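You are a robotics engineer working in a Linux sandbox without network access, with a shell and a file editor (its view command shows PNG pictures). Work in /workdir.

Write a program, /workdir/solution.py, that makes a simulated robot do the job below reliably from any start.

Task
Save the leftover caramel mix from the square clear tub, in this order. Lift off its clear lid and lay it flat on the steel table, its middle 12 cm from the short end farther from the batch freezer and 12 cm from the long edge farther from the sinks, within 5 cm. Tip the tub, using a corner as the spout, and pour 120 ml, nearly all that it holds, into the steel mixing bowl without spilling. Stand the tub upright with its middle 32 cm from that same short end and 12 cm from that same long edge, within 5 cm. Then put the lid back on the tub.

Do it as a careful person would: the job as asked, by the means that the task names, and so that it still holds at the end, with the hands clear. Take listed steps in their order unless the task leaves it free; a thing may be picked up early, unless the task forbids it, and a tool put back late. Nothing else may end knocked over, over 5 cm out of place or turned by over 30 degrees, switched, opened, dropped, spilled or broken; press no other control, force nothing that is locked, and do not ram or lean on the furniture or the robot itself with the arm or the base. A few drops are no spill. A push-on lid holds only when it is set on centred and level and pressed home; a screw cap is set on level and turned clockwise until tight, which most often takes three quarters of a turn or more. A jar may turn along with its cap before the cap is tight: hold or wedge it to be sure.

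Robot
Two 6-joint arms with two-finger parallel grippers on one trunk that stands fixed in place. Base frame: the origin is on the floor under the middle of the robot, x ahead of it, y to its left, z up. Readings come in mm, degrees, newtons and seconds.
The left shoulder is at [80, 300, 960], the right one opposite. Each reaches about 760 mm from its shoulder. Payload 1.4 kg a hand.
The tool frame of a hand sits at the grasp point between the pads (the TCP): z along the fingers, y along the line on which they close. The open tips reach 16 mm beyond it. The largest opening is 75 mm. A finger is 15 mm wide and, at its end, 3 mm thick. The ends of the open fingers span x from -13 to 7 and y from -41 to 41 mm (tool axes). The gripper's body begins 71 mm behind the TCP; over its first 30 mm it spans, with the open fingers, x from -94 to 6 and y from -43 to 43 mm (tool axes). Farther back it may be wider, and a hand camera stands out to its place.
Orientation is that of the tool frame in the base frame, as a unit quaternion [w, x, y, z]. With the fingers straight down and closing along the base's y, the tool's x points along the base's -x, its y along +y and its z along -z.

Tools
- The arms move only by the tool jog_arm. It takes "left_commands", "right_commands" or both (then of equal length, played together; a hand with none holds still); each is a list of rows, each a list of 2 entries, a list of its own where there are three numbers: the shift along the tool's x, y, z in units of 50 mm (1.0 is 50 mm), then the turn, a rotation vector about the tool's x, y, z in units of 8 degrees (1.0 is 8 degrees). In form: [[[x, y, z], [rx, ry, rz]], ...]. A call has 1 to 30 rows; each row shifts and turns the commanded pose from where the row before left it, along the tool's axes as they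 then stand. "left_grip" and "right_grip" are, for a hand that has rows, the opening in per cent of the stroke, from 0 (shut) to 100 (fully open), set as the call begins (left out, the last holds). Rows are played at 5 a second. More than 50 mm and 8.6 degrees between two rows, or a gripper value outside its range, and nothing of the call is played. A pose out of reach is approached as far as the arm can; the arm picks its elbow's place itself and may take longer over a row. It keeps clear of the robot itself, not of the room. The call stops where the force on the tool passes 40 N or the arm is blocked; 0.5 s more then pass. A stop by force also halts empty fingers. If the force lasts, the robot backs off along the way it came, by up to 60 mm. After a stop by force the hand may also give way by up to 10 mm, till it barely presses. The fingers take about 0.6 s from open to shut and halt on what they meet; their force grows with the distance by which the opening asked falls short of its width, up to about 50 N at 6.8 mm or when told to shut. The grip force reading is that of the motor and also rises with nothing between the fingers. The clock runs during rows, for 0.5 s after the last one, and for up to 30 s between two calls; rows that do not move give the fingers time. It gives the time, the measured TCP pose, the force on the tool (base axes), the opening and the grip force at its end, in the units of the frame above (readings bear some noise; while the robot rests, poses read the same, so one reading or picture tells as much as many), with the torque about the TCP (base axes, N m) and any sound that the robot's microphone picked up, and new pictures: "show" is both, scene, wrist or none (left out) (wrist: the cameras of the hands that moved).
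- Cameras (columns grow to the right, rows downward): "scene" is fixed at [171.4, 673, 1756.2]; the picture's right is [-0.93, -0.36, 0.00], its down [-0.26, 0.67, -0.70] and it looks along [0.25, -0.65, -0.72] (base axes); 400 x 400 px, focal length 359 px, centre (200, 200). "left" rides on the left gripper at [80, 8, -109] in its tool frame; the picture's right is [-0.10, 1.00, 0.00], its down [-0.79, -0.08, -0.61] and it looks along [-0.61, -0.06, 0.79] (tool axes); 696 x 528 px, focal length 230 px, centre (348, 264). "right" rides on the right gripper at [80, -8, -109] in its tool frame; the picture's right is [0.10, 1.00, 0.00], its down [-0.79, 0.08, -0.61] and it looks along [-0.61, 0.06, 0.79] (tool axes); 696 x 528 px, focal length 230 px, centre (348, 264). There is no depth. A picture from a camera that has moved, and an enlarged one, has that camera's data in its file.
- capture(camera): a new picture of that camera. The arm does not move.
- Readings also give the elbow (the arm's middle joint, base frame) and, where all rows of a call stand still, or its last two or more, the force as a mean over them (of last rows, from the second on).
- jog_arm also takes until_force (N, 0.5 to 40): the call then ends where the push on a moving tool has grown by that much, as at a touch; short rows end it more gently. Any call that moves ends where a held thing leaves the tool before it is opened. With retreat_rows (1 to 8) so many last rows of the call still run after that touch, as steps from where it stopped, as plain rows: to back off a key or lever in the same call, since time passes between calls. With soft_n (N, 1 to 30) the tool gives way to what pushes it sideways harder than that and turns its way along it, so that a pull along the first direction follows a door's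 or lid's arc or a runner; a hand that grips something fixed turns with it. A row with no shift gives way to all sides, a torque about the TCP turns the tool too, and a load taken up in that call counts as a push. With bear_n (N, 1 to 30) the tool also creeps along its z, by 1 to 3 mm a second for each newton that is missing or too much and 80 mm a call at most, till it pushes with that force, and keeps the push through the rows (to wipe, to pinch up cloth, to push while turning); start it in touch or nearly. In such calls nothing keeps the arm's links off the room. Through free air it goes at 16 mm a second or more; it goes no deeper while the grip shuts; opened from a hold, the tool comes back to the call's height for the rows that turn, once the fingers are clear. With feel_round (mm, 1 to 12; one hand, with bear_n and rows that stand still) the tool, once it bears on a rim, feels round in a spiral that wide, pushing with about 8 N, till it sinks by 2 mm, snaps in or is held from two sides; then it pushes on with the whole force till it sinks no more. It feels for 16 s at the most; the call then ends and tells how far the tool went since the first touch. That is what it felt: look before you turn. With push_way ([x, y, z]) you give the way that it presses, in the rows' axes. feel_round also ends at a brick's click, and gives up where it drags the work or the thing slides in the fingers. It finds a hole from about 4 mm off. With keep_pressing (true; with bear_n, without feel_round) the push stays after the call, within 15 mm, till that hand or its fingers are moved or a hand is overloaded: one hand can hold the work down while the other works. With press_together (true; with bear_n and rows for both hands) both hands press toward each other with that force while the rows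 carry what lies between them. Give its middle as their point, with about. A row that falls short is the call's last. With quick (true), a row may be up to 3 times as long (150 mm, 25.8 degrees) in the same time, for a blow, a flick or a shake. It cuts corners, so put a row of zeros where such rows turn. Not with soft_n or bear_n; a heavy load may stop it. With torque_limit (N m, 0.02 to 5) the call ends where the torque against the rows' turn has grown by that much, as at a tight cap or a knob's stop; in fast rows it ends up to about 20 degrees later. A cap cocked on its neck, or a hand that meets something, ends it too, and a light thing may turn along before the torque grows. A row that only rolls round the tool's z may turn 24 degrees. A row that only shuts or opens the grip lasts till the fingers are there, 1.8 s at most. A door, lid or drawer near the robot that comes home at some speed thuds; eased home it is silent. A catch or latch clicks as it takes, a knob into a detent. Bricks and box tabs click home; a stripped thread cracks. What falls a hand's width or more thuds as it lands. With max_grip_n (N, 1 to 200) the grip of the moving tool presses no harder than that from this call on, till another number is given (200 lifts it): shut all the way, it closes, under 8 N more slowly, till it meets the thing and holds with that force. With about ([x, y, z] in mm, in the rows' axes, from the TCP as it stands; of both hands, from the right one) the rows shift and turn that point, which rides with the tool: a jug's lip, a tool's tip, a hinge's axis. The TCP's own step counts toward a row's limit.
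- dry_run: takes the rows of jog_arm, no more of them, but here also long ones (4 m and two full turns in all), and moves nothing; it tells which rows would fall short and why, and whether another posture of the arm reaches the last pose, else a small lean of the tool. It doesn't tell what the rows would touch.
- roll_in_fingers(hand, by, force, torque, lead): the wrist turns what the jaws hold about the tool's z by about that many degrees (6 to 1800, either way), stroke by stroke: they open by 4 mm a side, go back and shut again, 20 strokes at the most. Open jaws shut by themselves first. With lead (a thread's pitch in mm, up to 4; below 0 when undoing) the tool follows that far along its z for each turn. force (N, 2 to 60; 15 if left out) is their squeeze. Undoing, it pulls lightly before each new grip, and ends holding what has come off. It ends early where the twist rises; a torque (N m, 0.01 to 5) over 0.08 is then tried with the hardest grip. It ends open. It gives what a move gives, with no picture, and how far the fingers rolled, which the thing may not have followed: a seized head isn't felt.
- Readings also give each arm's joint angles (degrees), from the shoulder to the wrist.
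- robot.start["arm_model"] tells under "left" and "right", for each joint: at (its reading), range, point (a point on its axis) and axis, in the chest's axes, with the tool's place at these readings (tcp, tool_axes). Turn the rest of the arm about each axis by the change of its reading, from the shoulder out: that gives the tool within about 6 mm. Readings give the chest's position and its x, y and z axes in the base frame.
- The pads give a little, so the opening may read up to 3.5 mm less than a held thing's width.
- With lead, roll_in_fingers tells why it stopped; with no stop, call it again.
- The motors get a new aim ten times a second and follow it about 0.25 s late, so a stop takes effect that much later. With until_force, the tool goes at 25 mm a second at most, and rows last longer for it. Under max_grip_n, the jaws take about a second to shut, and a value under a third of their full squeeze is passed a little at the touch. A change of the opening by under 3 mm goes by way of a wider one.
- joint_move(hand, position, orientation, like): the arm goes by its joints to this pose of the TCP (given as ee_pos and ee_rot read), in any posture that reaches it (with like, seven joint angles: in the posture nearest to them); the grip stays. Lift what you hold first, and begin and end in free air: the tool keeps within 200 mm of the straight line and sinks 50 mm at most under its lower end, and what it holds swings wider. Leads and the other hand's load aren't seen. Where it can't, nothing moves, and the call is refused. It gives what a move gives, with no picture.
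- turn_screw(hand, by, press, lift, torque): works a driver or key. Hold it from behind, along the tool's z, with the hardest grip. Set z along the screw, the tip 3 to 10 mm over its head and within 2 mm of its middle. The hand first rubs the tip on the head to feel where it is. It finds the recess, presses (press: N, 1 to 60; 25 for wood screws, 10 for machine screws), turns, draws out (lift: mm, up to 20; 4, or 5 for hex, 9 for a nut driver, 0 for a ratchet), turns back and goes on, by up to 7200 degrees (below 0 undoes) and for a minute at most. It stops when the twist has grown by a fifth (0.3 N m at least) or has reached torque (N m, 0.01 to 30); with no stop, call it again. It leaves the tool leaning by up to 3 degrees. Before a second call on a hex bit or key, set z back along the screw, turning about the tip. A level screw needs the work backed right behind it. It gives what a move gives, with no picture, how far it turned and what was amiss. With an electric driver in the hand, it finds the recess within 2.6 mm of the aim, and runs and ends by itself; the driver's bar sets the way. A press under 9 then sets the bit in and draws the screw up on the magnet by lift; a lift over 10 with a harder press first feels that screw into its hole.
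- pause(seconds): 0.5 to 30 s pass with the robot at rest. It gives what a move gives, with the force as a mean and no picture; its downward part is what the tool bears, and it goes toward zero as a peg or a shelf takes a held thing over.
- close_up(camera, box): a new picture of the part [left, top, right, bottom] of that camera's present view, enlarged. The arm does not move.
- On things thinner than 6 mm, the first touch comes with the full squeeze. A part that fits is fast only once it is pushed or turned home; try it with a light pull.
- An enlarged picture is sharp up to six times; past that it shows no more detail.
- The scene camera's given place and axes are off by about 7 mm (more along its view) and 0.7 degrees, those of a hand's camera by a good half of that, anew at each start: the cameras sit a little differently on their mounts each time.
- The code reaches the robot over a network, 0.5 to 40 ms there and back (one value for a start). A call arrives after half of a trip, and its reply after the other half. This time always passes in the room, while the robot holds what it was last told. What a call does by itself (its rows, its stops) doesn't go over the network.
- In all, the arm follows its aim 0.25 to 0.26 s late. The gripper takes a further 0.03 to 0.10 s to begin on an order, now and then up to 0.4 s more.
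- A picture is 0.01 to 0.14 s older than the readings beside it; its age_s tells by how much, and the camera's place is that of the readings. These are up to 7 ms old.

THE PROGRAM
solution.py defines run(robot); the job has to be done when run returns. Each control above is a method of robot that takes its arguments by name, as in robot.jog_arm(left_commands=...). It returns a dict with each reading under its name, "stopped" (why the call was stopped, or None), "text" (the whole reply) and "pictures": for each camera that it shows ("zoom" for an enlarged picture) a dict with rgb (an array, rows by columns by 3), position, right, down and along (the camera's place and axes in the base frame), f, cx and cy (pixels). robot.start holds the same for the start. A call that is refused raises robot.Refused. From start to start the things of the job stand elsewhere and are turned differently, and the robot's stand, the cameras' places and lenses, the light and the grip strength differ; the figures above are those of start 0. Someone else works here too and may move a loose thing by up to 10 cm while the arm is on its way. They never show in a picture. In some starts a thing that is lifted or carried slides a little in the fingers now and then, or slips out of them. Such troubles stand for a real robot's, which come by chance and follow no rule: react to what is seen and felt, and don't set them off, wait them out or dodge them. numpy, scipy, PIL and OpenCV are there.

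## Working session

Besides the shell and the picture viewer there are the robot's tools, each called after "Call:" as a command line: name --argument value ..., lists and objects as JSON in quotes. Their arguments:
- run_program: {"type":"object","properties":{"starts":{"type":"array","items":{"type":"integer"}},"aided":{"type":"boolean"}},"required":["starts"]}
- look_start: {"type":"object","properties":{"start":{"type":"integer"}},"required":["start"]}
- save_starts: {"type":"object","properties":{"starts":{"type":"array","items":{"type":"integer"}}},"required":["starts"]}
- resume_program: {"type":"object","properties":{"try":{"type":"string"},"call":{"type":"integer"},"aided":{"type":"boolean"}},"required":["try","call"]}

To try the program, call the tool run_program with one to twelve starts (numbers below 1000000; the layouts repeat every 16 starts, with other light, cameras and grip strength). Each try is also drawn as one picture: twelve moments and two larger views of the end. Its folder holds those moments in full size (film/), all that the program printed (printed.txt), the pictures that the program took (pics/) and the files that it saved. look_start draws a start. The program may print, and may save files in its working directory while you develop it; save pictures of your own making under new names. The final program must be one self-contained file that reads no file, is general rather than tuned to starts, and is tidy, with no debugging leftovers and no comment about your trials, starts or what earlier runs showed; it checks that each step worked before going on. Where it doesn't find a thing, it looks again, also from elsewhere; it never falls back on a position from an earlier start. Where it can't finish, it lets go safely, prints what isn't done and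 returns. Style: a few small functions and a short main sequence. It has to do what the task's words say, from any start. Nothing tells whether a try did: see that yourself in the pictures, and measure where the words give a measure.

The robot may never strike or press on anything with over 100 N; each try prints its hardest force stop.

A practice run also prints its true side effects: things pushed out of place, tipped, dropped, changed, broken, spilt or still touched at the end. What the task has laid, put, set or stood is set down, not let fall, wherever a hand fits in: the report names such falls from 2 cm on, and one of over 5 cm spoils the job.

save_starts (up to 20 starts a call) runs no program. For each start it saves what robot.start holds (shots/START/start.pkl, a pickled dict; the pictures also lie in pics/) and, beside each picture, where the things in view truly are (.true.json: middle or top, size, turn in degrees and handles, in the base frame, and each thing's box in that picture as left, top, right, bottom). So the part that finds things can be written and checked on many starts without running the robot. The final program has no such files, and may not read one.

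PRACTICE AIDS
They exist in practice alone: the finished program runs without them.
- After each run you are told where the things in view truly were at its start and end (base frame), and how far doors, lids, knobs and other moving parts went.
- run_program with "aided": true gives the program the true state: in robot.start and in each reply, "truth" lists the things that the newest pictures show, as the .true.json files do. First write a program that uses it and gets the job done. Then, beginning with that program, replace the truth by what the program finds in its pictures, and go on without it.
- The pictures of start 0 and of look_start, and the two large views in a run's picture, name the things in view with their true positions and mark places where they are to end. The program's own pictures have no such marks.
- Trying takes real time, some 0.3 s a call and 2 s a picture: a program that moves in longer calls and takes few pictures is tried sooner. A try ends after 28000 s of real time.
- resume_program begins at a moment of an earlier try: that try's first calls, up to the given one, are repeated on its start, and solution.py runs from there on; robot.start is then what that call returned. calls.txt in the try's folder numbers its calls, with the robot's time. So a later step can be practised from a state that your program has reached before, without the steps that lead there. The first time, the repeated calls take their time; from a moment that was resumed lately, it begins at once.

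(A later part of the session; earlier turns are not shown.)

```bash
cd /workdir && cat src/z_dev.py; ls dev; ls runs | tail -30; cat dev/lay.py; cat dev/data.py; cat dev/sheet.py
```

```text
# ================= development diagnostics (not part of the final program)
import pickle, traceback, sys
np.set_printoptions(precision=1, suppress=True, linewidth=200)
KNOWN, DATA, CLOCK = {}, [], [0, 0]
def log(*a):
    with open('log.txt', 'a') as f: print(f'[{CLOCK[1]:3d} {CLOCK[0]:5.1f}]', *a, file=f)
def state():
    return ' | '.join(f"{n[:5]} {[int(c) for c in KNOWN[n]['centre']]} y{KNOWN[n]['yaw']:.0f} t{KNOWN[n]['tilt']}" for n in ('pan lid', 'clear tub', 'steel mixing bowl') if n in KNOWN)
class Spy:
    def __init__(s, robot):
        s.robot, s.start, s.Refused = robot, robot.start, robot.Refused; s.take(robot.start)
    def take(s, r):
        for t in r.get('truth') or []: KNOWN[t['name']] = t
        CLOCK[0] = r.get('time_s', CLOCK[0])
    def __getattr__(s, n):
        def call(**k):
            r = getattr(s.robot, n)(**k); s.take(r); CLOCK[1] += 1
            if r.get('stopped') or 'sound' in r['text'].lower() or 'heard' in r['text'].lower(): log('REPLY', r['text'][:600].replace('\n', ' / '))
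            return r
        return call
def model_name(m):
    return next((k for k, v in globals().items() if v is m), '?')
_fit, _follow, _init, _run = View.fit, Arm.follow, View.__init__, run
def init(s, picture):
    _init(s, picture); s.raw = picture
def fit(s, model, guesses, *a, **k):
    r = _fit(s, model, guesses, *a, **k); name = model_name(model); who = sys._getframe(1).f_code.co_name
    t = KNOWN.get({'LID': 'pan lid', 'BOWL': 'steel mixing bowl'}.get(name, 'clear tub')); p, R = upright(model, *r[1:3]); e = ''
    if t: e = f"err {p - (np.array(t['centre']) - [0, 0, t['size'][2] / 2])} yaw {heading(R, t['yaw']) - t['yaw']:.1f}"
    log(f'FIT {len(DATA)} {who} {name} {r[0]:.2f} {p} h{heading(R):.0f} tilt {rotvec(r[2] @ turn("z", -np.degrees(np.arctan2(r[2][1,0], r[2][0,0]))))[:2]}', e, '::', state())
    DATA.append(dict(who=who, name=name, pic=s.raw, position=s.position, axes=s.axes, guesses=guesses, result=r, truth=dict(KNOWN)))
    return r
def follow(s, poses, **k):
    try: _follow(s, poses, **k)
    finally: log('  ', s.side[0], [f.name for f in traceback.extract_stack()[:-1] if f.name not in ('move', 'shift', 'follow', 'swing', 'posture', 'grip')][-1], s.aim[0], 'err', s.p - s.aim[0], 'rot', rotvec(s.R @ s.aim[1].T), 'gap', s.gap, 'room', round(s.room(s.aim)))
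    if KNOWN and PEEK and (k.get('opening') is not None and not poses or k.get('learn') == 0):
        s.robot.close_up(camera='scene', box=[0, 0, 400, 400]) if False else s.robot.capture(camera='scene'); log('     true', state(), 'tcp', s.p)
PEEK = False
View.fit, Arm.follow, View.__init__ = fit, follow, init
def run(robot):
    try: _run(Spy(robot))
    except BaseException: print(traceback.format_exc()[-500:]); log(traceback.format_exc())
    pickle.dump(DATA, open('data.pkl', 'wb'))
arm.py
collect.py
data.py
dump.py
dv.py
geo.py
kin.py
lay.py
lib0.py
lib1.py
lib2.py
man.py
r2.py
rect.py
see.py
sheet.py
sv.py
t1.py
t2.py
t3.py
t4.py
t5.py
t6.py
vol.py
003_start0
004_start0
005_start0
006_start0
007_start0
008_start0
008_start8
009_start0
009_start1
009_start5
009_start8
010_start0
011_start0
012_start0
013_start0
014_start0
015_start0
016_start0
016_start1
016_start13
016_start14
016_start15
016_start2
016_start3
016_start4
016_start6
016_start7
016_start8
016_start9
017_start2
import json,glob,numpy as np
def layouts():
    out=[]
    for s in range(16):
        K={}
        for f in glob.glob(f'/workdir/shots/{s}/**/*.true.json',recursive=True):
            j=json.load(open(f)); j=j['things'] if isinstance(j,dict) and 'things' in j else j
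            for t in j: K[t['name']]=t
        e=K['prep table front edge']['top']
        out.append(dict(s=s,corner=np.array([e[0]-124,e[1]+555,890.]),tub=np.array(K['clear tub']['centre'][:2]+[890.]),yaw=K['clear tub']['yaw'],bowl=np.array(K['steel mixing bowl']['centre'][:2]+[890.]),K=K))
    return out
if __name__=='__main__':
    for l in layouts():
        G=l['corner']+[120,-320,0]
        print(l['s'],'corner',l['corner'][:2],'tub',l['tub'][:2],l['yaw'],'bowl',l['bowl'][:2],'d',round(np.linalg.norm(l['tub']-l['bowl'])),'goal',G[:2],'tub-goal',(l['tub']-G)[:2],'tub-corner',(l['tub']-l['corner'])[:2],'bowl-corner',(l['bowl']-l['corner'])[:2])
import pickle,glob,numpy as np
def load(run):
    return pickle.load(open(glob.glob(f'/workdir/runs/{run}/data.pkl')[0],'rb'))
def project(p,X):
    d=np.asarray(X,float)-p['position']; z=d@p['along']
    return np.stack([p['cx']+p['f']*(d@p['right'])/z,p['cy']+p['f']*(d@p['down'])/z],-1)
import sys,glob
from PIL import Image, ImageDraw
def sheet(files,cols=3,w=600,out='/workdir/pics/a.png'):
    ims=[Image.open(f).convert('RGB') if isinstance(f,str) else Image.fromarray(f) for f in files]
    ims=[im.resize((w,int(im.height*w/im.width)),Image.LANCZOS) for im in ims]
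    rows=[ims[i:i+cols] for i in range(0,len(ims),cols)]
    W=Image.new('RGB',(cols*w,sum(max(i.height for i in r) for r in rows))); y=0;k=0
    for r in rows:
        for j,im in enumerate(r):
            W.paste(im,(j*w,y))
            if isinstance(files[k],str): ImageDraw.Draw(W).text((j*w+4,y+4),files[k].split('/')[-1],fill=(255,255,0))
            k+=1
        y+=max(i.height for i in r)
    W.save(out)
if __name__=='__main__':
    run=glob.glob(f'/workdir/runs/{sys.argv[1]}_*')[0]
    fs=[f for n in sys.argv[4:] for f in sorted(glob.glob(f'{run}/pics/{n}*.png'))]
    sheet(fs,int(sys.argv[2]),int(sys.argv[3]))
```

```bash
cd /workdir && ls; find . -name build.sh | head; cat src/build.sh; cat src/a_head.py src/b_see.py; python3 dev/lay.py
```

```text
dev
pics
runs
shots
solution.py
src
start0
./src/build.sh
#!/bin/bash
cd /workdir/src
cat a_head.py b_see.py c_arm.py d_steps.py > ../solution.py
if [ "$1" != final ]; then cat z_dev.py >> ../solution.py; fi
if [ "$1" = peek ]; then echo "PEEK = True" >> ../solution.py; fi
python -m py_compile ../solution.py && wc -l ../solution.py; rm -rf ../__pycache__
"""Takes the lid off the clear tub, pours the caramel into the bowl, stands the tub at its place and closes it.

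Lengths are in mm and angles in degrees, in the base frame. A pose is a pair (position, rotation matrix);
a thing's position is the middle of its underside, and its x axis runs along its longer side.
"""
import itertools

import cv2
import numpy as np
from scipy.ndimage import map_coordinates, maximum_filter, median_filter
from scipy.optimize import minimize
from scipy.spatial.transform import Rotation

TABLE = 890.0                               # height of the table top
LID_PLACE = np.array([116, -120, 0])        # from the table's near left corner
TUB_PLACE = np.array([120, -320, 0])
SEAT = np.array([0, 0, 97])                 # the seated lid, from the tub
POUR_TILT = 85                              # leaves about 5 of the 130 ml in the tub
UP = np.array([0, 0, 1.0])


class Trouble(Exception):
    """A step did not go as it should."""


# ---------------------------------------------------------------- geometry

def spin(vector):
    return cv2.Rodrigues(np.radians(np.array(vector, float)))[0]


def turn(axis, angle):
    return spin(np.eye(3)['xyz'.index(axis)] * angle)


def rotvec(R):
    return Rotation.from_matrix(R).as_rotvec(degrees=True)


def heading(R, near=0):
    """The direction of a thing's long side, the way round that lies nearest to the given one."""
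    return (np.degrees(np.arctan2(R[1, 0], R[0, 0])) - near + 90) % 180 - 90 + near


def apart(a, b):
    return np.hypot(*(a - b)[:2])


def between(a, b, step, turn_step):
    """Evenly spaced poses from a to b, without a."""
    w = rotvec(a[1].T @ b[1])
    n = int(np.ceil(max(np.linalg.norm(b[0] - a[0]) / step, np.linalg.norm(w) / turn_step, 1e-6)))
    return [(a[0] + (b[0] - a[0]) * k / n, a[1] @ spin(w * k / n)) for k in range(1, n + 1)]


def hand(azimuth, lean):
    """Fingers leaning forward from straight down, closing across the azimuth."""
    return turn('z', azimuth) @ turn('y', 180 - lean)


# ---------------------------------------------------------------- seeing

def polyline(points, step=5.0):
    """A line cut into equal pieces, as an array of [start, end] pairs."""
    points = np.array(points, float)
    run = np.r_[0, np.cumsum(np.linalg.norm(np.diff(points, axis=0), axis=1))]
    at = np.linspace(0, run[-1], int(run[-1] / step) + 1)
    cut = np.stack([np.interp(at, run, c) for c in points.T], 1)
    return np.stack([cut[:-1], cut[1:]], 1)


def outline(a, b, r, z):
    """A level rectangle with half sides a and b and corner radius r."""
    t = np.radians(np.arange(1, 362, 2))
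    return polyline(np.c_[np.sign(np.cos(t)) * (a - r) + r * np.cos(t),
                          np.sign(np.sin(t)) * (b - r) + r * np.sin(t), z + 0 * t])


HANDLE = np.concatenate([polyline([[-32, v, 17], [32, v, 17]], 2.5) for v in (-10, 10)])
LID = np.concatenate([outline(88, 81, 35, 4), outline(71, 64, 19, 4), HANDLE])
RIM = np.concatenate([outline(88, 81, 35, 99), outline(73.5, 66.5, 20, 99)])
FOOT = outline(68, 61, 18, 13)
TUB = np.concatenate([RIM, FOOT])
CLOSED_TUB = np.concatenate([LID + SEAT, FOOT])
BOWL = outline(129, 129, 129, 123)


def edge_field(layers, sigma):
    """Each pixel's edge direction as a doubled angle; faint edges count nearly as much as strong ones."""
    smooth = cv2.GaussianBlur(layers, (0, 0), sigma)
    along = cv2.Sobel(smooth, -1, 0, 1) - 1j * cv2.Sobel(smooth, -1, 1, 0)
    power = (np.abs(along) ** 2).sum(2)
    if np.isnan(power).all():
        return np.zeros(power.shape, np.complex64)
    noise = np.nanpercentile(power, 30) + 0.01
    return (np.nan_to_num((along ** 2).sum(2)) / (np.nan_to_num(power) + 12 * noise)).astype(np.complex64)


def blur(field, sigma):
    return cv2.GaussianBlur(field.real, (0, 0), sigma) + 1j * cv2.GaussianBlur(field.imag, (0, 0), sigma)


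class View:
    """A picture and its camera. Pixels are complex numbers: column + row * 1j."""

    def __init__(self, picture):
        self.rgb = picture['rgb']
        self.position = np.array(picture['position'], float)
        self.axes = np.array([picture[k] for k in ('right', 'down', 'along')], float).T
        self.f, self.centre = picture['f'], complex(picture['cx'] - 0.5, picture['cy'] - 0.5)
        self.layers = self.rgb.astype(np.float32) @ np.float32([[0.33, 0.15], [0.34, 0], [0.33, -0.15]])

    def carry(self, old, new):
        """Moves the camera as it would ride from the old pose to the new."""
        R = new[1] @ old[1].T
        self.position, self.axes = new[0] + R @ (self.position - old[0]), R @ self.axes
        return self

    def project(self, points):
        d = (points - self.position) @ self.axes
        return self.centre + self.f * (d[..., 0] + 1j * d[..., 1]) / np.maximum(d[..., 2], 1)

    def lines(self):
        """The straight lines in the picture: the normals of their planes of sight, and their lengths."""
        grey = cv2.cvtColor(self.rgb, cv2.COLOR_RGB2GRAY)
        ends = cv2.createLineSegmentDetector(cv2.LSD_REFINE_STD, 0.8, 0.6, 1.0).detect(grey)[0].reshape(-1, 2, 2)
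        column, row = ends.mean(1).T
        gripper = (row > 225) & (abs(column - 348) < 215) & (map_coordinates(grey, [row, column], order=0) < 70)
        length = np.linalg.norm(ends[:, 0] - ends[:, 1], axis=1)
        u = (ends @ [1, 1j] - self.centre) / self.f
        rays = np.stack([u.real, u.imag, np.ones(u.shape)], -1) @ self.axes.T
        normals = np.cross(rays[:, 0], rays[:, 1])
        keep = (length > 18) & ~gripper
        return (normals / np.linalg.norm(normals, axis=1, keepdims=True))[keep], length[keep]

    def edges_on_plane(self, xs, ys, z):
        """The edge field of the picture laid onto a level plane; rows run along y."""
        u = self.project(np.stack([*np.meshgrid(xs, ys), np.full((len(ys), len(xs)), z)], -1))
        pixels = self.f * (xs[1] - xs[0]) / np.linalg.norm([xs.mean(), ys.mean(), z] - self.position)
        smooth = cv2.GaussianBlur(self.layers, (0, 0), max(0.3, pixels / 2))
        flat = cv2.remap(smooth, np.float32(u.real), np.float32(u.imag), cv2.INTER_CUBIC, borderValue=(np.nan,) * 2)
        return edge_field(flat, 1.0)

    def search(self, model, near, reach):
        """The likeliest upright poses of a model within reach of a point."""
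        n, pad, yaws = int(reach / 2), 70, np.arange(0, 180, 4)
        grid = np.arange(-2 * (n + pad), 2 * (n + pad) + 1.0)
        middles, ways = model.mean(1), (model[:, 1] - model[:, 0]) @ [1, 1j, 0]
        fields = {z: blur(self.edges_on_plane(near[0] + grid, near[1] + grid, near[2] + z), 2.0)[::2, ::2]
                  for z in set(middles[:, 2])}
        votes = np.zeros((len(yaws), 2 * n + 1, 2 * n + 1), np.float32)
        for vote, twist in zip(votes, np.exp(1j * np.radians(yaws))):
            for at, way, z in zip(middles @ [1, 1j, 0] * twist / 2, ways * twist, middles[:, 2]):
                i, j = pad + round(at.imag), pad + round(at.real)
                vote += (fields[z][i:i + 2 * n + 1, j:j + 2 * n + 1] * np.complex64(way.conjugate() / way)).real
        peaks = np.argwhere(votes == maximum_filter(votes, (5, 5, 5), mode='wrap'))
        best = peaks[np.argsort(-votes[tuple(peaks.T)])[:6]]
        return [(near + [2 * (j - n), 2 * (i - n), 0], turn('z', yaws[k])) for k, i, j in best]

    def match(self, model, p, R, field):
        """How well the picture's edges run along the model's, up to 1."""
        u = self.project(p + model @ R.T)
        at, way = u.mean(1), u[:, 1] - u[:, 0]
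        return (map_coordinates(field, [at.imag, at.real], order=1) * way.conj() / way).real.mean()

    def fit(self, model, guesses):
        """Refines the guessed poses in all six freedoms; gives the best as (match, position, rotation)."""
        sharp = edge_field(self.layers, 1.2)
        per_mm = self.f / np.linalg.norm(guesses[0][0] - self.position)
        fields = [blur(sharp, mm * per_mm) for mm in (2.0, 0.7)]
        pivot, found = model.mean((0, 1)), []
        for p, R in guesses:
            def shifted(x):
                turned = spin(x[3:] / 2) @ R
                return p + x[:3] + (R - turned) @ pivot, turned

            def cost(x, field):
                return np.sum((x[2:5] / [12, 5, 5]) ** 2) - 100 * self.match(model, *shifted(x), field)

            x = np.zeros(6)
            for field in fields:
                x = minimize(cost, x, (field,), 'L-BFGS-B', options=dict(eps=0.05, maxiter=30, ftol=1e-4)).x
            found.append((self.match(model, *shifted(x), fields[-1]), *shifted(x)))
        return max(found, key=lambda f: f[0])


def upright(model, p, R):
    """A fitted pose with its slight tilt taken out, about the model's top."""
    top = UP * model[..., 2].max()
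    return p + R @ top - top, turn('z', heading(R))


def table_corner(views, tub):
    """The table's near left corner: going outward from the tub, the first long lines that two views share."""
    def first_line(at, supports):
        sharp = [maximum_filter(s - np.maximum(median_filter(s, 41), 0), 9) for s in supports]
        shared = np.flatnonzero(np.sort(sharp, 0)[-2] > 0.35)
        if not len(shared):
            raise Trouble("the table's edges were not found")
        around = slice(shared[0], shared[0] + 12)
        return at[around][np.sum(supports, 0)[around].argmax()]

    xs, ys = tub[0] - np.arange(30, 450, 2.0), tub[1] + np.arange(-100, 330, 2.0)
    x = first_line(xs, [-v.edges_on_plane(xs[::-1], ys, tub[2]).real.mean(0)[::-1] for v in views])
    xs, ys = x + np.arange(20, 400, 2.0), tub[1] + np.arange(150, 750, 2.0)
    y = first_line(ys, [v.edges_on_plane(xs, ys, tub[2]).real.mean(1) for v in views])
    return np.array([x, y, tub[2]])


0 corner [380. 420.] tub [514.  12.] -9.0 bowl [ 530. -240.] d 253 goal [500. 100.] tub-goal [ 14. -88.] tub-corner [ 134. -408.] bowl-corner [ 150. -660.]
1 corner [530. 470.] tub [594.  71.] -178.0 bowl [ 639. -260.] d 334 goal [650. 150.] tub-goal [-56. -79.] tub-corner [  64. -399.] bowl-corner [ 109. -730.]
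2 corner [380. 420.] tub [509. -10.] -178.0 bowl [ 530. -240.] d 231 goal [500. 100.] tub-goal [   9. -110.] tub-corner [ 129. -430.] bowl-corner [ 150. -660.]
3 corner [330. 420.] tub [560.  54.] 175.0 bowl [ 440. -279.] d 354 goal [450. 100.] tub-goal [110. -46.] tub-corner [ 230. -366.] bowl-corner [ 110. -699.]
4 corner [480. 420.] tub [589. -56.] -10.0 bowl [ 586. -355.] d 299 goal [600. 100.] tub-goal [ -11. -156.] tub-corner [ 109. -476.] bowl-corner [ 106. -775.]
5 corner [330. 420.] tub [558.  53.] 4.0 bowl [ 439. -251.] d 326 goal [450. 100.] tub-goal [108. -47.] tub-corner [ 228. -367.] bowl-corner [ 109. -671.]
6 corner [330. 370.] tub [430. -33.] 172.0 bowl [ 442. -298.] d 265 goal [450.  50.] tub-goal [-20. -83.] tub-corner [ 100. -403.] bowl-corner [ 112. -668.]
7 corner [380. 470.] tub [452.  83.] 173.0 bowl [ 485. -267.] d 352 goal [500. 150.] tub-goal [-48. -67.] tub-corner [  72. -387.] bowl-corner [ 105. -737.]
8 corner [480. 420.] tub [614.   4.] 91.0 bowl [ 595. -320.] d 325 goal [600. 100.] tub-goal [ 14. -96.] tub-corner [ 134. -416.] bowl-corner [ 115. -740.]
9 corner [380. 420.] tub [555.  -7.] -174.0 bowl [ 495. -253.] d 253 goal [500. 100.] tub-goal [  55. -107.] tub-corner [ 175. -427.] bowl-corner [ 115. -673.]
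10 corner [380. 420.] tub [470.   3.] 1.0 bowl [ 490. -293.] d 297 goal [500. 100.] tub-goal [-30. -97.] tub-corner [  90. -417.] bowl-corner [ 110. -713.]
11 corner [380. 420.] tub [458.  20.] 4.0 bowl [ 530. -240.] d 270 goal [500. 100.] tub-goal [-42. -80.] tub-corner [  78. -400.] bowl-corner [ 150. -660.]
12 corner [380. 420.] tub [566. -16.] -82.0 bowl [ 490. -297.] d 291 goal [500. 100.] tub-goal [  66. -116.] tub-corner [ 186. -436.] bowl-corner [ 110. -717.]
13 corner [330. 470.] tub [515.  88.] 175.0 bowl [ 445. -277.] d 372 goal [450. 150.] tub-goal [ 65. -62.] tub-corner [ 185. -382.] bowl-corner [ 115. -747.]
14 corner [380. 420.] tub [459.  -5.] 175.0 bowl [ 530. -240.] d 245 goal [500. 100.] tub-goal [ -41. -105.] tub-corner [  79. -425.] bowl-corner [ 150. -660.]
15 corner [380. 420.] tub [617.  35.] -174.0 bowl [ 530. -240.] d 288 goal [500. 100.] tub-goal [117. -65.] tub-corner [ 237. -385.] bowl-corner [ 150. -660.]
```

Call:
run_program --starts '[1,4,8,12,0,9,14,3]' --aided true

```text
start 1: the program ran to its end; ended at 137 s after 96 calls; force stops 0; side effects: none; picture: runs/018_start1/film.png
truly, at the start (base frame, mm): pan lid middle [594.0, 71.0, 996.0], turned -178.0 degrees; prep table front edge top [654.0, -85.0, 890.0], turned -90.0 degrees; clear tub middle [594.0, 71.0, 940.0], turned -178.0 degrees; steel mixing bowl middle [639.0, -260.0, 952.0], turned -83.0 degrees; ice cream scoop middle [825.0, 310.0, 903.0], turned -86.0 degrees
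truly, at the end (base frame, mm): pan lid middle [645.0, 348.0, 899.0], turned -178.0 degrees; prep table front edge top [654.0, -85.0, 890.0], turned -90.0 degrees; clear tub middle [627.0, 143.0, 940.0], turned 166.0 degrees; steel mixing bowl middle [639.0, -260.0, 952.0], turned -83.0 degrees; ice cream scoop middle [825.0, 310.0, 903.0], turned -86.0 degrees; funnel middle [950.0, 230.0, 952.0], turned -90.0 degrees; sponge middle [1050.0, 400.0, 906.0]
 TABLE + 165], R)])
    ~~~~~~~~~~^^^^^^^^^^^^^^^^^^^^^^^^^^^^^^^^^^^^^^^^^^^^^^^^^^^^^^^^^^^^^^^^^^^^^^^^^^^^^^^^^^^^
  File "solution.py", line 673, in follow
    try: _follow(s, poses, **k)
         ~~~~~~~^^^^^^^^^^^^^^^
  File "solution.py", line 291, in follow
    raise Trouble(f"the {self.side} arm stopped: {reply['stopped'] or 'out of reach'}")
<run_path>.Trouble: the left arm stopped: stopped in row 4 (left hand): the held thing left the tool; the commanded pose is now the measured one

start 4: the program ran to its end; ended at 76 s after 59 calls; force stops 0; side effects: none; picture: runs/018_start4/film.png
truly, at the start (base frame, mm): pan lid middle [589.0, -56.0, 996.0], turned -10.0 degrees; prep table front edge top [604.0, -135.0, 890.0], turned -90.0 degrees; clear tub middle [589.0, -56.0, 940.0], turned -10.0 degrees; steel mixing bowl middle [586.0, -355.0, 952.0], turned 5.0 degrees; ice cream scoop middle [775.0, 260.0, 903.0], turned -86.0 degrees
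truly, at the end (base frame, mm): pan lid middle [603.0, 302.0, 899.0], turned 0.0 degrees; prep table front edge top [604.0, -135.0, 890.0], turned -90.0 degrees; clear tub middle [580.0, -103.0, 940.0], turned -47.0 degrees; steel mixing bowl middle [586.0, -355.0, 952.0], turned 5.0 degrees; whisk middle [900.0, -80.0, 917.0], turned -87.0 degrees
follow([(p, self.aim[1] if R is None else R)], **how)
    ~~~~~~~~~~~^^^^^^^^^^^^^^^^^^^^^^^^^^^^^^^^^^^^^^^^^^^^^^^
  File "solution.py", line 673, in follow
    try: _follow(s, poses, **k)
         ~~~~~~~^^^^^^^^^^^^^^^
  File "solution.py", line 291, in follow
    raise Trouble(f"the {self.side} arm stopped: {reply['stopped'] or 'out of reach'}")
<run_path>.Trouble: the right arm stopped: stopped in row 2 (right hand): the held thing left the tool; the commanded pose is now the measured one

start 8: the program ran to its end; ended at 47 s after 35 calls; force stops 1, the hardest at 40 N; side effects: gastro tub lid is still touched; picture: runs/018_start8/film.png
truly, at the start (base frame, mm): pan lid middle [614.0, 4.0, 996.0], turned 91.0 degrees; prep table front edge top [604.0, -135.0, 890.0], turned -90.0 degrees; clear tub middle [614.0, 4.0, 940.0], turned 91.0 degrees; steel mixing bowl middle [595.0, -320.0, 952.0], turned -87.0 degrees; ice cream scoop middle [775.0, 260.0, 903.0], turned -86.0 degrees
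truly, at the end (base frame, mm): pan lid middle [599.0, 302.0, 899.0], turned -180.0 degrees; prep table front edge top [604.0, -135.0, 890.0], turned -90.0 degrees; clear tub middle [614.0, -1.0, 940.0], turned 122.0 degrees; steel mixing bowl middle [595.0, -320.0, 952.0], turned -87.0 degrees; ice cream scoop middle [775.0, 260.0, 903.0], turned -86.0 degrees; funnel middle [900.0, 180.0, 952.0], turned -90.0 degrees; sponge middle [1000.0, 350.0, 906.0]
earn=0)
    ~~~~~~~~~~~^^^^^^^^^^^^^^^^^^^^^^^^^^^^^^^^^^^^^^
  File "solution.py", line 673, in follow
    try: _follow(s, poses, **k)
         ~~~~~~~^^^^^^^^^^^^^^^
  File "solution.py", line 291, in follow
    raise Trouble(f"the {self.side} arm stopped: {reply['stopped'] or 'out of reach'}")
<run_path>.Trouble: the left arm stopped: stopped in row 1 (left hand): the force on the tool passed its limit at 40 N (the readings are from after the stop); the commanded pose is now the measured one

start 12: the program ran to its end; ended at 26 s after 19 calls; force stops 0; side effects: none; picture: runs/018_start12/film.png
truly, at the start (base frame, mm): pan lid middle [566.0, -16.0, 996.0], turned -82.0 degrees; prep table front edge top [504.0, -135.0, 890.0], turned -90.0 degrees; clear tub middle [566.0, -16.0, 940.0], turned -82.0 degrees; steel mixing bowl middle [490.0, -297.0, 952.0], turned -175.0 degrees; ice cream scoop middle [675.0, 260.0, 903.0], turned -86.0 degrees
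truly, at the end (base frame, mm): pan lid middle [566.0, -16.0, 996.0], turned -82.0 degrees; prep table front edge top [504.0, -135.0, 890.0], turned -90.0 degrees; clear tub middle [566.0, -16.0, 940.0], turned -82.0 degrees; steel mixing bowl middle [490.0, -297.0, 952.0], turned -175.0 degrees; ice cream scoop middle [675.0, 260.0, 903.0], turned -86.0 degrees; whisk middle [800.0, -80.0, 917.0], turned -87.0 degrees; funnel middle [800.0, 180.0, 952.0], turned -90.0 degrees
^^^^^^^^^^^^^^^^^^^^^^^^^^^^^^^^^^^^^^^^^
  File "solution.py", line 298, in move
    self.follow([(p, self.aim[1] if R is None else R)], **how)
    ~~~~~~~~~~~^^^^^^^^^^^^^^^^^^^^^^^^^^^^^^^^^^^^^^^^^^^^^^^
  File "solution.py", line 673, in follow
    try: _follow(s, poses, **k)
         ~~~~~~~^^^^^^^^^^^^^^^
  File "solution.py", line 276, in follow
    raise Trouble(f'the {self.side} hand cannot reach {way[-1][0].round()}')
<run_path>.Trouble: the left hand cannot reach [ 535.   61. 1098.]

start 0: the program ran to its end; ended at 163 s after 117 calls; force stops 0; side effects: gastro tub lid is still touched; picture: runs/018_start0/film.png
truly, at the start (base frame, mm): pan lid middle [514.0, 12.0, 996.0], turned -8.0 degrees; prep table front edge top [504.0, -135.0, 890.0], turned -90.0 degrees; clear tub middle [514.0, 12.0, 940.0], turned -9.0 degrees; steel mixing bowl middle [530.0, -240.0, 952.0], turned -90.0 degrees; ice cream scoop middle [675.0, 260.0, 903.0], turned -86.0 degrees
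truly, at the end (base frame, mm): pan lid middle [476.0, 291.0, 899.0], turned -1.0 degrees; prep table front edge top [504.0, -135.0, 890.0], turned -90.0 degrees; clear tub middle [507.0, 95.0, 940.0], turned -20.0 degrees; steel mixing bowl middle [530.0, -240.0, 952.0], turned -90.0 degrees; ice cream scoop middle [675.0, 260.0, 903.0], turned -86.0 degrees; funnel middle [800.0, 180.0, 952.0], turned -90.0 degrees; sponge middle [900.0, 350.0, 906.0]
truly, parts that move: kitchen scale tare button slides from 0 (shut) to 2 (open) mm: -0 at the start, -0 to -0 on the way, -0 at the end
Traceback (most recent call last):
  File "solution.py", line 680, in run
    try: _run(Spy(robot))
         ~~~~^^^^^^^^^^^^
  File "solution.py", line 633, in run
    carry_lid(left, LID, lid, (tub[0] + SEAT, tub[1]))
    ~~~~~~~~~^^^^^^^^^^^^^^^^^^^^^^^^^^^^^^^^^^^^^^^^^
  File "solution.py", line 422, in carry_lid
    raise Trouble("the lid's handle was missed")
<run_path>.Trouble: the lid's handle was missed

start 9: the program ran to its end; ended at 141 s after 100 calls; force stops 0; side effects: none; picture: runs/018_start9/film.png
truly, at the start (base frame, mm): pan lid middle [555.0, -7.0, 996.0], turned -174.0 degrees; prep table front edge top [504.0, -135.0, 890.0], turned -90.0 degrees; clear tub middle [555.0, -7.0, 940.0], turned -174.0 degrees; steel mixing bowl middle [495.0, -253.0, 952.0], turned 179.0 degrees; ice cream scoop middle [675.0, 260.0, 903.0], turned -86.0 degrees
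truly, at the end (base frame, mm): pan lid middle [501.0, 298.0, 899.0], turned 179.0 degrees; prep table front edge top [504.0, -135.0, 890.0], turned -90.0 degrees; clear tub middle [506.0, 103.0, 940.0], turned 158.0 degrees; steel mixing bowl middle [495.0, -253.0, 952.0], turned 179.0 degrees; ice cream scoop middle [675.0, 260.0, 903.0], turned -86.0 degrees; whisk middle [800.0, -80.0, 917.0], turned -87.0 degrees; funnel middle [800.0, 180.0, 952.0], turned -90.0 degrees
truly, parts that move: kitchen scale tare button slides from 0 (shut) to 2 (open) mm: -0 at the start, -0 to -0 on the way, -0 at the end
 437, in let_go
    arm.grip(opening)
    ~~~~~~~~^^^^^^^^^
  File "solution.py", line 312, in grip
    self.follow([], opening=opening, rest=4, learn=0)
    ~~~~~~~~~~~^^^^^^^^^^^^^^^^^^^^^^^^^^^^^^^^^^^^^^
  File "solution.py", line 673, in follow
    try: _follow(s, poses, **k)
         ~~~~~~~^^^^^^^^^^^^^^^
  File "solution.py", line 291, in follow
    raise Trouble(f"the {self.side} arm stopped: {reply['stopped'] or 'out of reach'}")
<run_path>.Trouble: the right arm stopped: out of reach

start 14: the program ran to its end; ended at 179 s after 131 calls; force stops 0; side effects: none; picture: runs/018_start14/film.png
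truly, at the start (base frame, mm): pan lid middle [459.0, -5.0, 996.0], turned 175.0 degrees; prep table front edge top [504.0, -135.0, 890.0], turned -90.0 degrees; clear tub middle [459.0, -5.0, 940.0], turned 175.0 degrees; steel mixing bowl middle [530.0, -240.0, 952.0], turned -90.0 degrees; ice cream scoop middle [675.0, 260.0, 903.0], turned -86.0 degrees
truly, at the end (base frame, mm): pan lid middle [506.0, 86.0, 996.0], turned 164.0 degrees; prep table front edge top [504.0, -135.0, 890.0], turned -90.0 degrees; clear tub middle [505.0, 85.0, 940.0], turned 165.0 degrees; steel mixing bowl middle [495.0, -302.0, 952.0], turned -89.0 degrees
truly, parts that move: kitchen scale tare button slides from 0 (shut) to 2 (open) mm: -0 at the start, -0 to -0 on the way, -0 at the end

start 3: the program ran to its end; ended at 130 s after 93 calls; force stops 0; side effects: gastro tub lid is still touched; picture: runs/018_start3/film.png
truly, at the start (base frame, mm): pan lid middle [560.0, 54.0, 996.0], turned 175.0 degrees; prep table front edge top [454.0, -135.0, 890.0], turned -90.0 degrees; clear tub middle [560.0, 54.0, 940.0], turned 175.0 degrees; steel mixing bowl middle [440.0, -279.0, 952.0], turned -89.0 degrees; ice cream scoop middle [625.0, 260.0, 903.0], turned -86.0 degrees
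truly, at the end (base frame, mm): pan lid middle [418.0, 341.0, 899.0], turned 180.0 degrees; prep table front edge top [454.0, -135.0, 890.0], turned -90.0 degrees; clear tub middle [468.0, 99.0, 940.0], turned 160.0 degrees; steel mixing bowl middle [440.0, -279.0, 952.0], turned -89.0 degrees; ice cream scoop middle [625.0, 260.0, 903.0], turned -86.0 degrees; funnel middle [750.0, 180.0, 952.0], turned -90.0 degrees; sponge middle [850.0, 350.0, 906.0]; kitchen scale tare button middle [874.0, 125.0, 909.0], slid to -0.0 (shut 0.0, open 2.0)
truly, parts that move: kitchen scale tare button slides from 0 (shut) to 2 (open) mm: -0 at the start, -0 to -0 on the way, -0 at the end
Traceback (most recent call last):
  File "solution.py", line 680, in run
    try: _run(Spy(robot))
         ~~~~^^^^^^^^^^^^
  File "solution.py", line 633, in run
    carry_lid(left, LID, lid, (tub[0] + SEAT, tub[1]))
    ~~~~~~~~~^^^^^^^^^^^^^^^^^^^^^^^^^^^^^^^^^^^^^^^^^
  File "solution.py", line 422, in carry_lid
    raise Trouble("the lid's handle was missed")
<run_path>.Trouble: the lid's handle was missed
```

```bash
cd /workdir/runs && cut -c1-210 018_start1/log.txt | grep -v "posture\|look_around" | tail -75
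```

```text
[ 38  48.5]    l let_go [652.3 349.7 980. ] err [ 0.8 -0.1  0.3] rot [-0.   0.3 -0. ] gap 50.2 room 39
[ 39  50.7]    l find [ 535.7  331.4 1097.7] err [-0.1  1.6  1.8] rot [-0.  -0.7 -0.1] gap 50.2 room 12
[ 40  50.7] FIT 4 find LID 0.70 [650.6 349.9 892.1] h-0 tilt [-0.2  0.6] err [-0.4  5.9  2.1] yaw -0.1 :: pan l [651, 344, 899] y-180 t0 | clear [593, 71, 940] y-177 t0 | steel [639, -260, 952] y-83 t0
[ 41  54.6]    l run [227.1 332.8 998.7] err [-0.5 -0.4  9.1] rot [ 0.2 -0.6  0. ] gap 50.2 room 23
[ 42  57.8]    r find [ 516.9 -257.  1162.3] err [ 0.1 -5.1  1. ] rot [-0.1 -0.3 -0.1] gap 75.0 room 14
[ 43  57.8] FIT 5 find BOWL 0.79 [ 648.9 -253.5  887.6] h44 tilt [-0.2 -1.7] err [ 9.9  6.5 -1.9] yaw -52.9 :: pan l [651, 344, 899] y-180 t0 | clear [593, 71, 940] y-177 t0 | steel [639, -260, 952] y-83 t0
[ 44  61.2]    r find [ 471.8    0.4 1123.7] err [-1.4 -1.1 -0.5] rot [ 0.1  0.4 -0. ] gap 75.0 room 11
[ 45  61.2] FIT 6 find TUB 0.61 [597.7  69.2 889.5] h3 tilt [ 0.4 -0.2] err [ 4.7 -1.8 -0.5] yaw 0.0 :: pan l [651, 344, 899] y-180 t0 | clear [593, 71, 940] y-177 t0 | steel [639, -260, 952] y-83 t0
[ 46  64.2]    r take_tub [ 531.5  -40.  1062.6] err [ 1.1  5.  -5.9] rot [-0.8  0.3  0.6] gap 42.3 room 54
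[ 47  64.2] FIT 7 confirm TUB 0.48 [596.1  69.  892.7] h2 tilt [ 0.5 -0.2] err [ 3.1 -2.   2.7] yaw -0.6 :: pan l [651, 344, 899] y-180 t0 | clear [593, 71, 940] y-177 t0 | steel [639, -260, 952] y-83 t0
[ 48  65.7]    r take_tub [ 608.   -26.  1042.9] err [-1.  -3.6  7.9] rot [ 0.9 -0.8 -0.6] gap 42.3 room 31
[ 49  66.8]    r take_tub [ 607.6  -15.  1018.3] err [ 2.7 -1.7  6.7] rot [ 0.1 -0.2  0.2] gap 42.3 room 35
[ 50  68.5]    r take_tub [606.7   5.3 972.6] err [ 0.2 -1.2  0.7] rot [-0.1 -0.2  0.3] gap 42.3 room 41
[ 51  69.3]    r take_tub [606.6   8.6 965.3] err [-0.2  0.   0.1] rot [-0.2 -0.2  0.1] gap 42.3 room 41
[ 52  69.3]      true pan l [651, 344, 899] y-180 t0 | clear [593, 71, 940] y-177 t0 | steel [639, -260, 952] y-83 t0 tcp [606.4   8.6 965.4]
[ 53  70.8]    r take_tub [606.6   8.6 965.3] err [-1.1 -0.4 -1.9] rot [-0.6  0.1 -0.1] gap 15.0 room 41
[ 54  70.8]      true pan l [651, 344, 899] y-180 t0 | clear [593, 71, 941] y-177 t1 | steel [639, -260, 952] y-83 t0 tcp [605.5   8.2 963.4]
[ 55  71.8]    r pour [606.6   8.6 985.3] err [ -5.3  -3.7 -18.3] rot [-2.2  1.9 -0. ] gap 15.0 room 38
[ 56  72.7]    r pour [ 606.6    8.6 1005.3] err [-10.6  -7.2 -31.8] rot [-3.5  4.6 -0.1] gap 15.1 room 33
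[ 57  73.9]    r pour [ 606.6    8.6 1035.3] err [  0.5  -0.5 -13.5] rot [-1.  1.  0.] gap 15.1 room 25
[ 58  75.0]    r pour [ 606.6    8.6 1065.3] err [-1.  -2.1 11.3] rot [ 0.3 -0.9 -0. ] gap 15.1 room 15
[ 59  76.5]    r pour [ 576.6    8.6 1110.3] err [  3.4   3.2 -19.8] rot [-0.9  1.8  0.3] gap 15.1 room 10
[ 60  80.9]    r pour [ 584.6 -200.5 1125.2] err [-4.5 -2.2 24.4] rot [-1.3 -3.2 -1.2] gap 15.1 room 21
[ 61  82.0]    r pour [ 585.1 -201.7 1123.1] err [ 2.4 -1.3 -3.5] rot [-0.5  0.3 -0.3] gap 15.1 room 21
[ 62  82.0] FIT 8 pour BOWL 0.59 [ 650.5 -259.5  888.9] h-39 tilt [0.2 0.3] err [11.5  0.5 -0.6] yaw 43.7 :: pan l [651, 344, 899] y-180 t0 | clear [604, -141, 1133] y162 t44 | steel [639, -260, 952] y-83 t0
[ 63  84.5]    r pour [ 586.4 -205.2 1117.2] err [ 1.5 -1.4  1.5] rot [-0.  -0.3 -0.6] gap 15.1 room 24
[ 64  86.4]    r pour [ 588.2 -210.2 1109.3] err [ 0.6 -1.3  2.7] rot [-0.4 -0.3 -0.2] gap 15.1 room 27
[ 65  88.4]    r pour [ 590.5 -216.5 1100.8] err [1.2 0.4 3.8] rot [ 0.6 -1.   0. ] gap 15.1 room 31
[ 66  89.9]    r pour [ 592.1 -220.9 1105. ] err [0.9 0.5 2.1] rot [-0.1 -0.5  0. ] gap 15.0 room 31
[ 67  91.2]    r pour [ 593.2 -224.  1107.4] err [1.3 0.2 1.9] rot [ 0.2 -0.4 -0.2] gap 15.0 room 28
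[ 70 101.5]    r pour [ 585.2 -202.1 1125.1] err [ -3.3   4.6 -17.3] rot [0.8 3.5 2. ] gap 15.0 room 30
[ 71 104.1]    r stand_tub [ 498.9   64.  1110.3] err [-3.5  3.   7.8] rot [1.  0.2 1.7] gap 15.0 room 8
[ 72 105.4]    r stand_tub [ 578.9   64.  1025.3] err [-3.1 -3.3 -7.8] rot [-1.1  1.  -0.7] gap 15.0 room 10
[ 73 107.0]    r stand_tub [608.9  64.  993.3] err [-0.6  0.1  4.2] rot [-0.1 -0.3 -0.1] gap 15.0 room 3
[ 74 109.1]    r stand_tub [608.9  64.  949.3] err [ 7.9  6.4 19.9] rot [ 2.7 -3.3  0.1] gap 15.0 room 18
[ 75 109.1]      true pan l [651, 344, 899] y-180 t0 | clear [622, 135, 948] y165 t6 | steel [639, -260, 952] y-83 t0 tcp [616.8  70.4 969.2]
[ 76 110.7]    r let_go [608.9  64.  949.3] err [10.9  8.9 23.8] rot [ 3.8 -4.4 -0.1] gap 41.9 room 18
[ 77 110.7]      true pan l [651, 344, 899] y-180 t0 | clear [627, 143, 940] y166 t0 | steel [639, -260, 952] y-83 t0 tcp [619.8  72.9 973.1]
[ 78 112.0]    r let_go [ 616.6   61.1 1000.5] err [ 2.4  2.2 -0.5] rot [ 0.9 -0.9 -0.5] gap 41.9 room 17
[ 79 113.3]    r let_go [ 612.9   47.3 1032.5] err [-0.4 -0.3 -2.3] rot [ 0.3  0.5 -0.1] gap 41.9 room 15
[ 80 114.7]    r stand_tub [ 520.1   41.5 1065.8] err [ 1.6 -0.7  4.8] rot [ 0.3 -0.4  0.2] gap 41.9 room 30
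[ 81 119.0]    r run [ 241.2 -334.1 1002.5] err [1.1 1.8 4.3] rot [-0.6 -1.2 -0.4] gap 41.9 room 23
[ 82 122.6]    l find [ 493.3  154.8 1141. ] err [-0.1  1.8  0.4] rot [-0.1 -0.5  0.3] gap 50.2 room 12
[ 83 122.6] FIT 9 find TUB 0.46 [626.3 146.3 892.1] h-14 tilt [ 0.4 -0. ] err [-0.7  3.3  2.1] yaw -0.4 :: pan l [651, 344, 899] y-180 t0 | clear [627, 143, 940] y166 t0 | steel [639, -260, 952] y-83 t0
[ 84 125.6]    l find [ 541.7  332.2 1095.7] err [-1.  -4.   2.2] rot [ 0.1 -0.  -0.3] gap 50.2 room 9
[ 85 125.6] FIT 10 find LID 0.70 [650.5 350.7 890.7] h-0 tilt [-0.2  0.8] err [-0.5  6.7  0.7] yaw -0.1 :: pan l [651, 344, 899] y-180 t0 | clear [627, 143, 940] y166 t0 | steel [639, -260, 952] y-83 t0
[ 86 127.9]    l carry_lid [585.5 350.8 990.7] err [ 3.   3.4 -6.9] rot [-0.1  1.1  0.5] gap 65.0 room 58
[ 87 127.9] FIT 11 confirm LID 0.55 [650.2 352.4 894.4] h0 tilt [ 0.1 -0.3] err [-0.8  8.4  4.4] yaw 0.1 :: pan l [651, 344, 899] y-180 t0 | clear [627, 143, 940] y166 t0 | steel [639, -260, 952] y-83 t0
[ 88 129.2]    l carry_lid [650.2 352.4 955.4] err [-2.6  3.9  7.2] rot [ 0.1 -0.9 -0.3] gap 65.0 room 42
[ 89 130.3]    l carry_lid [650.2 352.4 932.4] err [ 1.5 -1.3  5.4] rot [ 0.1 -0.3 -0. ] gap 65.0 room 46
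[ 90 131.7]    l carry_lid [650.2 352.4 904.4] err [ 3.6 -0.5  8.8] rot [ 0.1 -1.3 -0.1] gap 65.0 room 49
[ 91 131.7]      true pan l [651, 344, 899] y-180 t0 | clear [627, 143, 940] y166 t0 | steel [639, -260, 952] y-83 t0 tcp [653.9 352.  913.2]
[ 92 133.4]    l carry_lid [650.2 352.4 904.4] err [ 4.7 -1.5  8.9] rot [ 0.1 -1.7 -0.4] gap 17.2 room 49
[ 93 133.4]      true pan l [652, 348, 899] y-179 t0 | clear [627, 143, 940] y166 t0 | steel [639, -260, 952] y-83 t0 tcp [654.9 351.  913.3]
[ 94 134.8]    l carry_lid [650.2 352.4 929.4] err [ -0.2  -1.6 -12.7] rot [-0.1  0.5 -0.2] gap 17.2 room 46
[ 95 135.9]    l carry_lid [650.2 352.4 954.4] err [ -3.6  -1.5 -14.7] rot [-0.4  2.5  0.1] gap 18.2 room 42
[ 96 137.1] REPLY time_s: 137.1 / left_ee_pos: [658.3, 349.7, 1024.2] / left_ee_rot: [0.467, -0.011, 0.884, -0.008] / left_contact_force: [-0.8, -1.0, 0.9] / left_moment: [-0.04, -0.04, 0.01] / left_finger_gap:
[ 96 137.1]    l carry_lid [ 654.3  352.6 1020.3] err [0. 0. 0.] rot [0. 0. 0.] gap 0.0 room 32
[ 96 137.1] Traceback (most recent call last):
  File "solution.py", line 680, in run
    try: _run(Spy(robot))
         ~~~~^^^^^^^^^^^^
  File "solution.py", line 633, in run
    carry_lid(left, LID, lid, (tub[0] + SEAT, tub[1]))
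    ~~~~~~~~~^^^^^^^^^^^^^^^^^^^^^^^^^^^^^^^^^^^^^^^^^
  File "solution.py", line 429, in carry_lid
    arm.follow([(np.r_[arm.aim[0][:2], TABLE + 165], arm.aim[1]), (np.r_[p[:2], TABLE + 165], R)])
    ~~~~~~~~~~^^^^^^^^^^^^^^^^^^^^^^^^^^^^^^^^^^^^^^^^^^^^^^^^^^^^^^^^^^^^^^^^^^^^^^^^^^^^^^^^^^^^
  File "solution.py", line 673, in follow
    try: _follow(s, poses, **k)
         ~~~~~~~^^^^^^^^^^^^^^^
  File "solution.py", line 291, in follow
    raise Trouble(f"the {self.side} arm stopped: {reply['stopped'] or 'out of reach'}")
<run_path>.Trouble: the left arm stopped: stopped in row 4 (left hand): the held thing left the tool; the commanded pose is now the measured one
```

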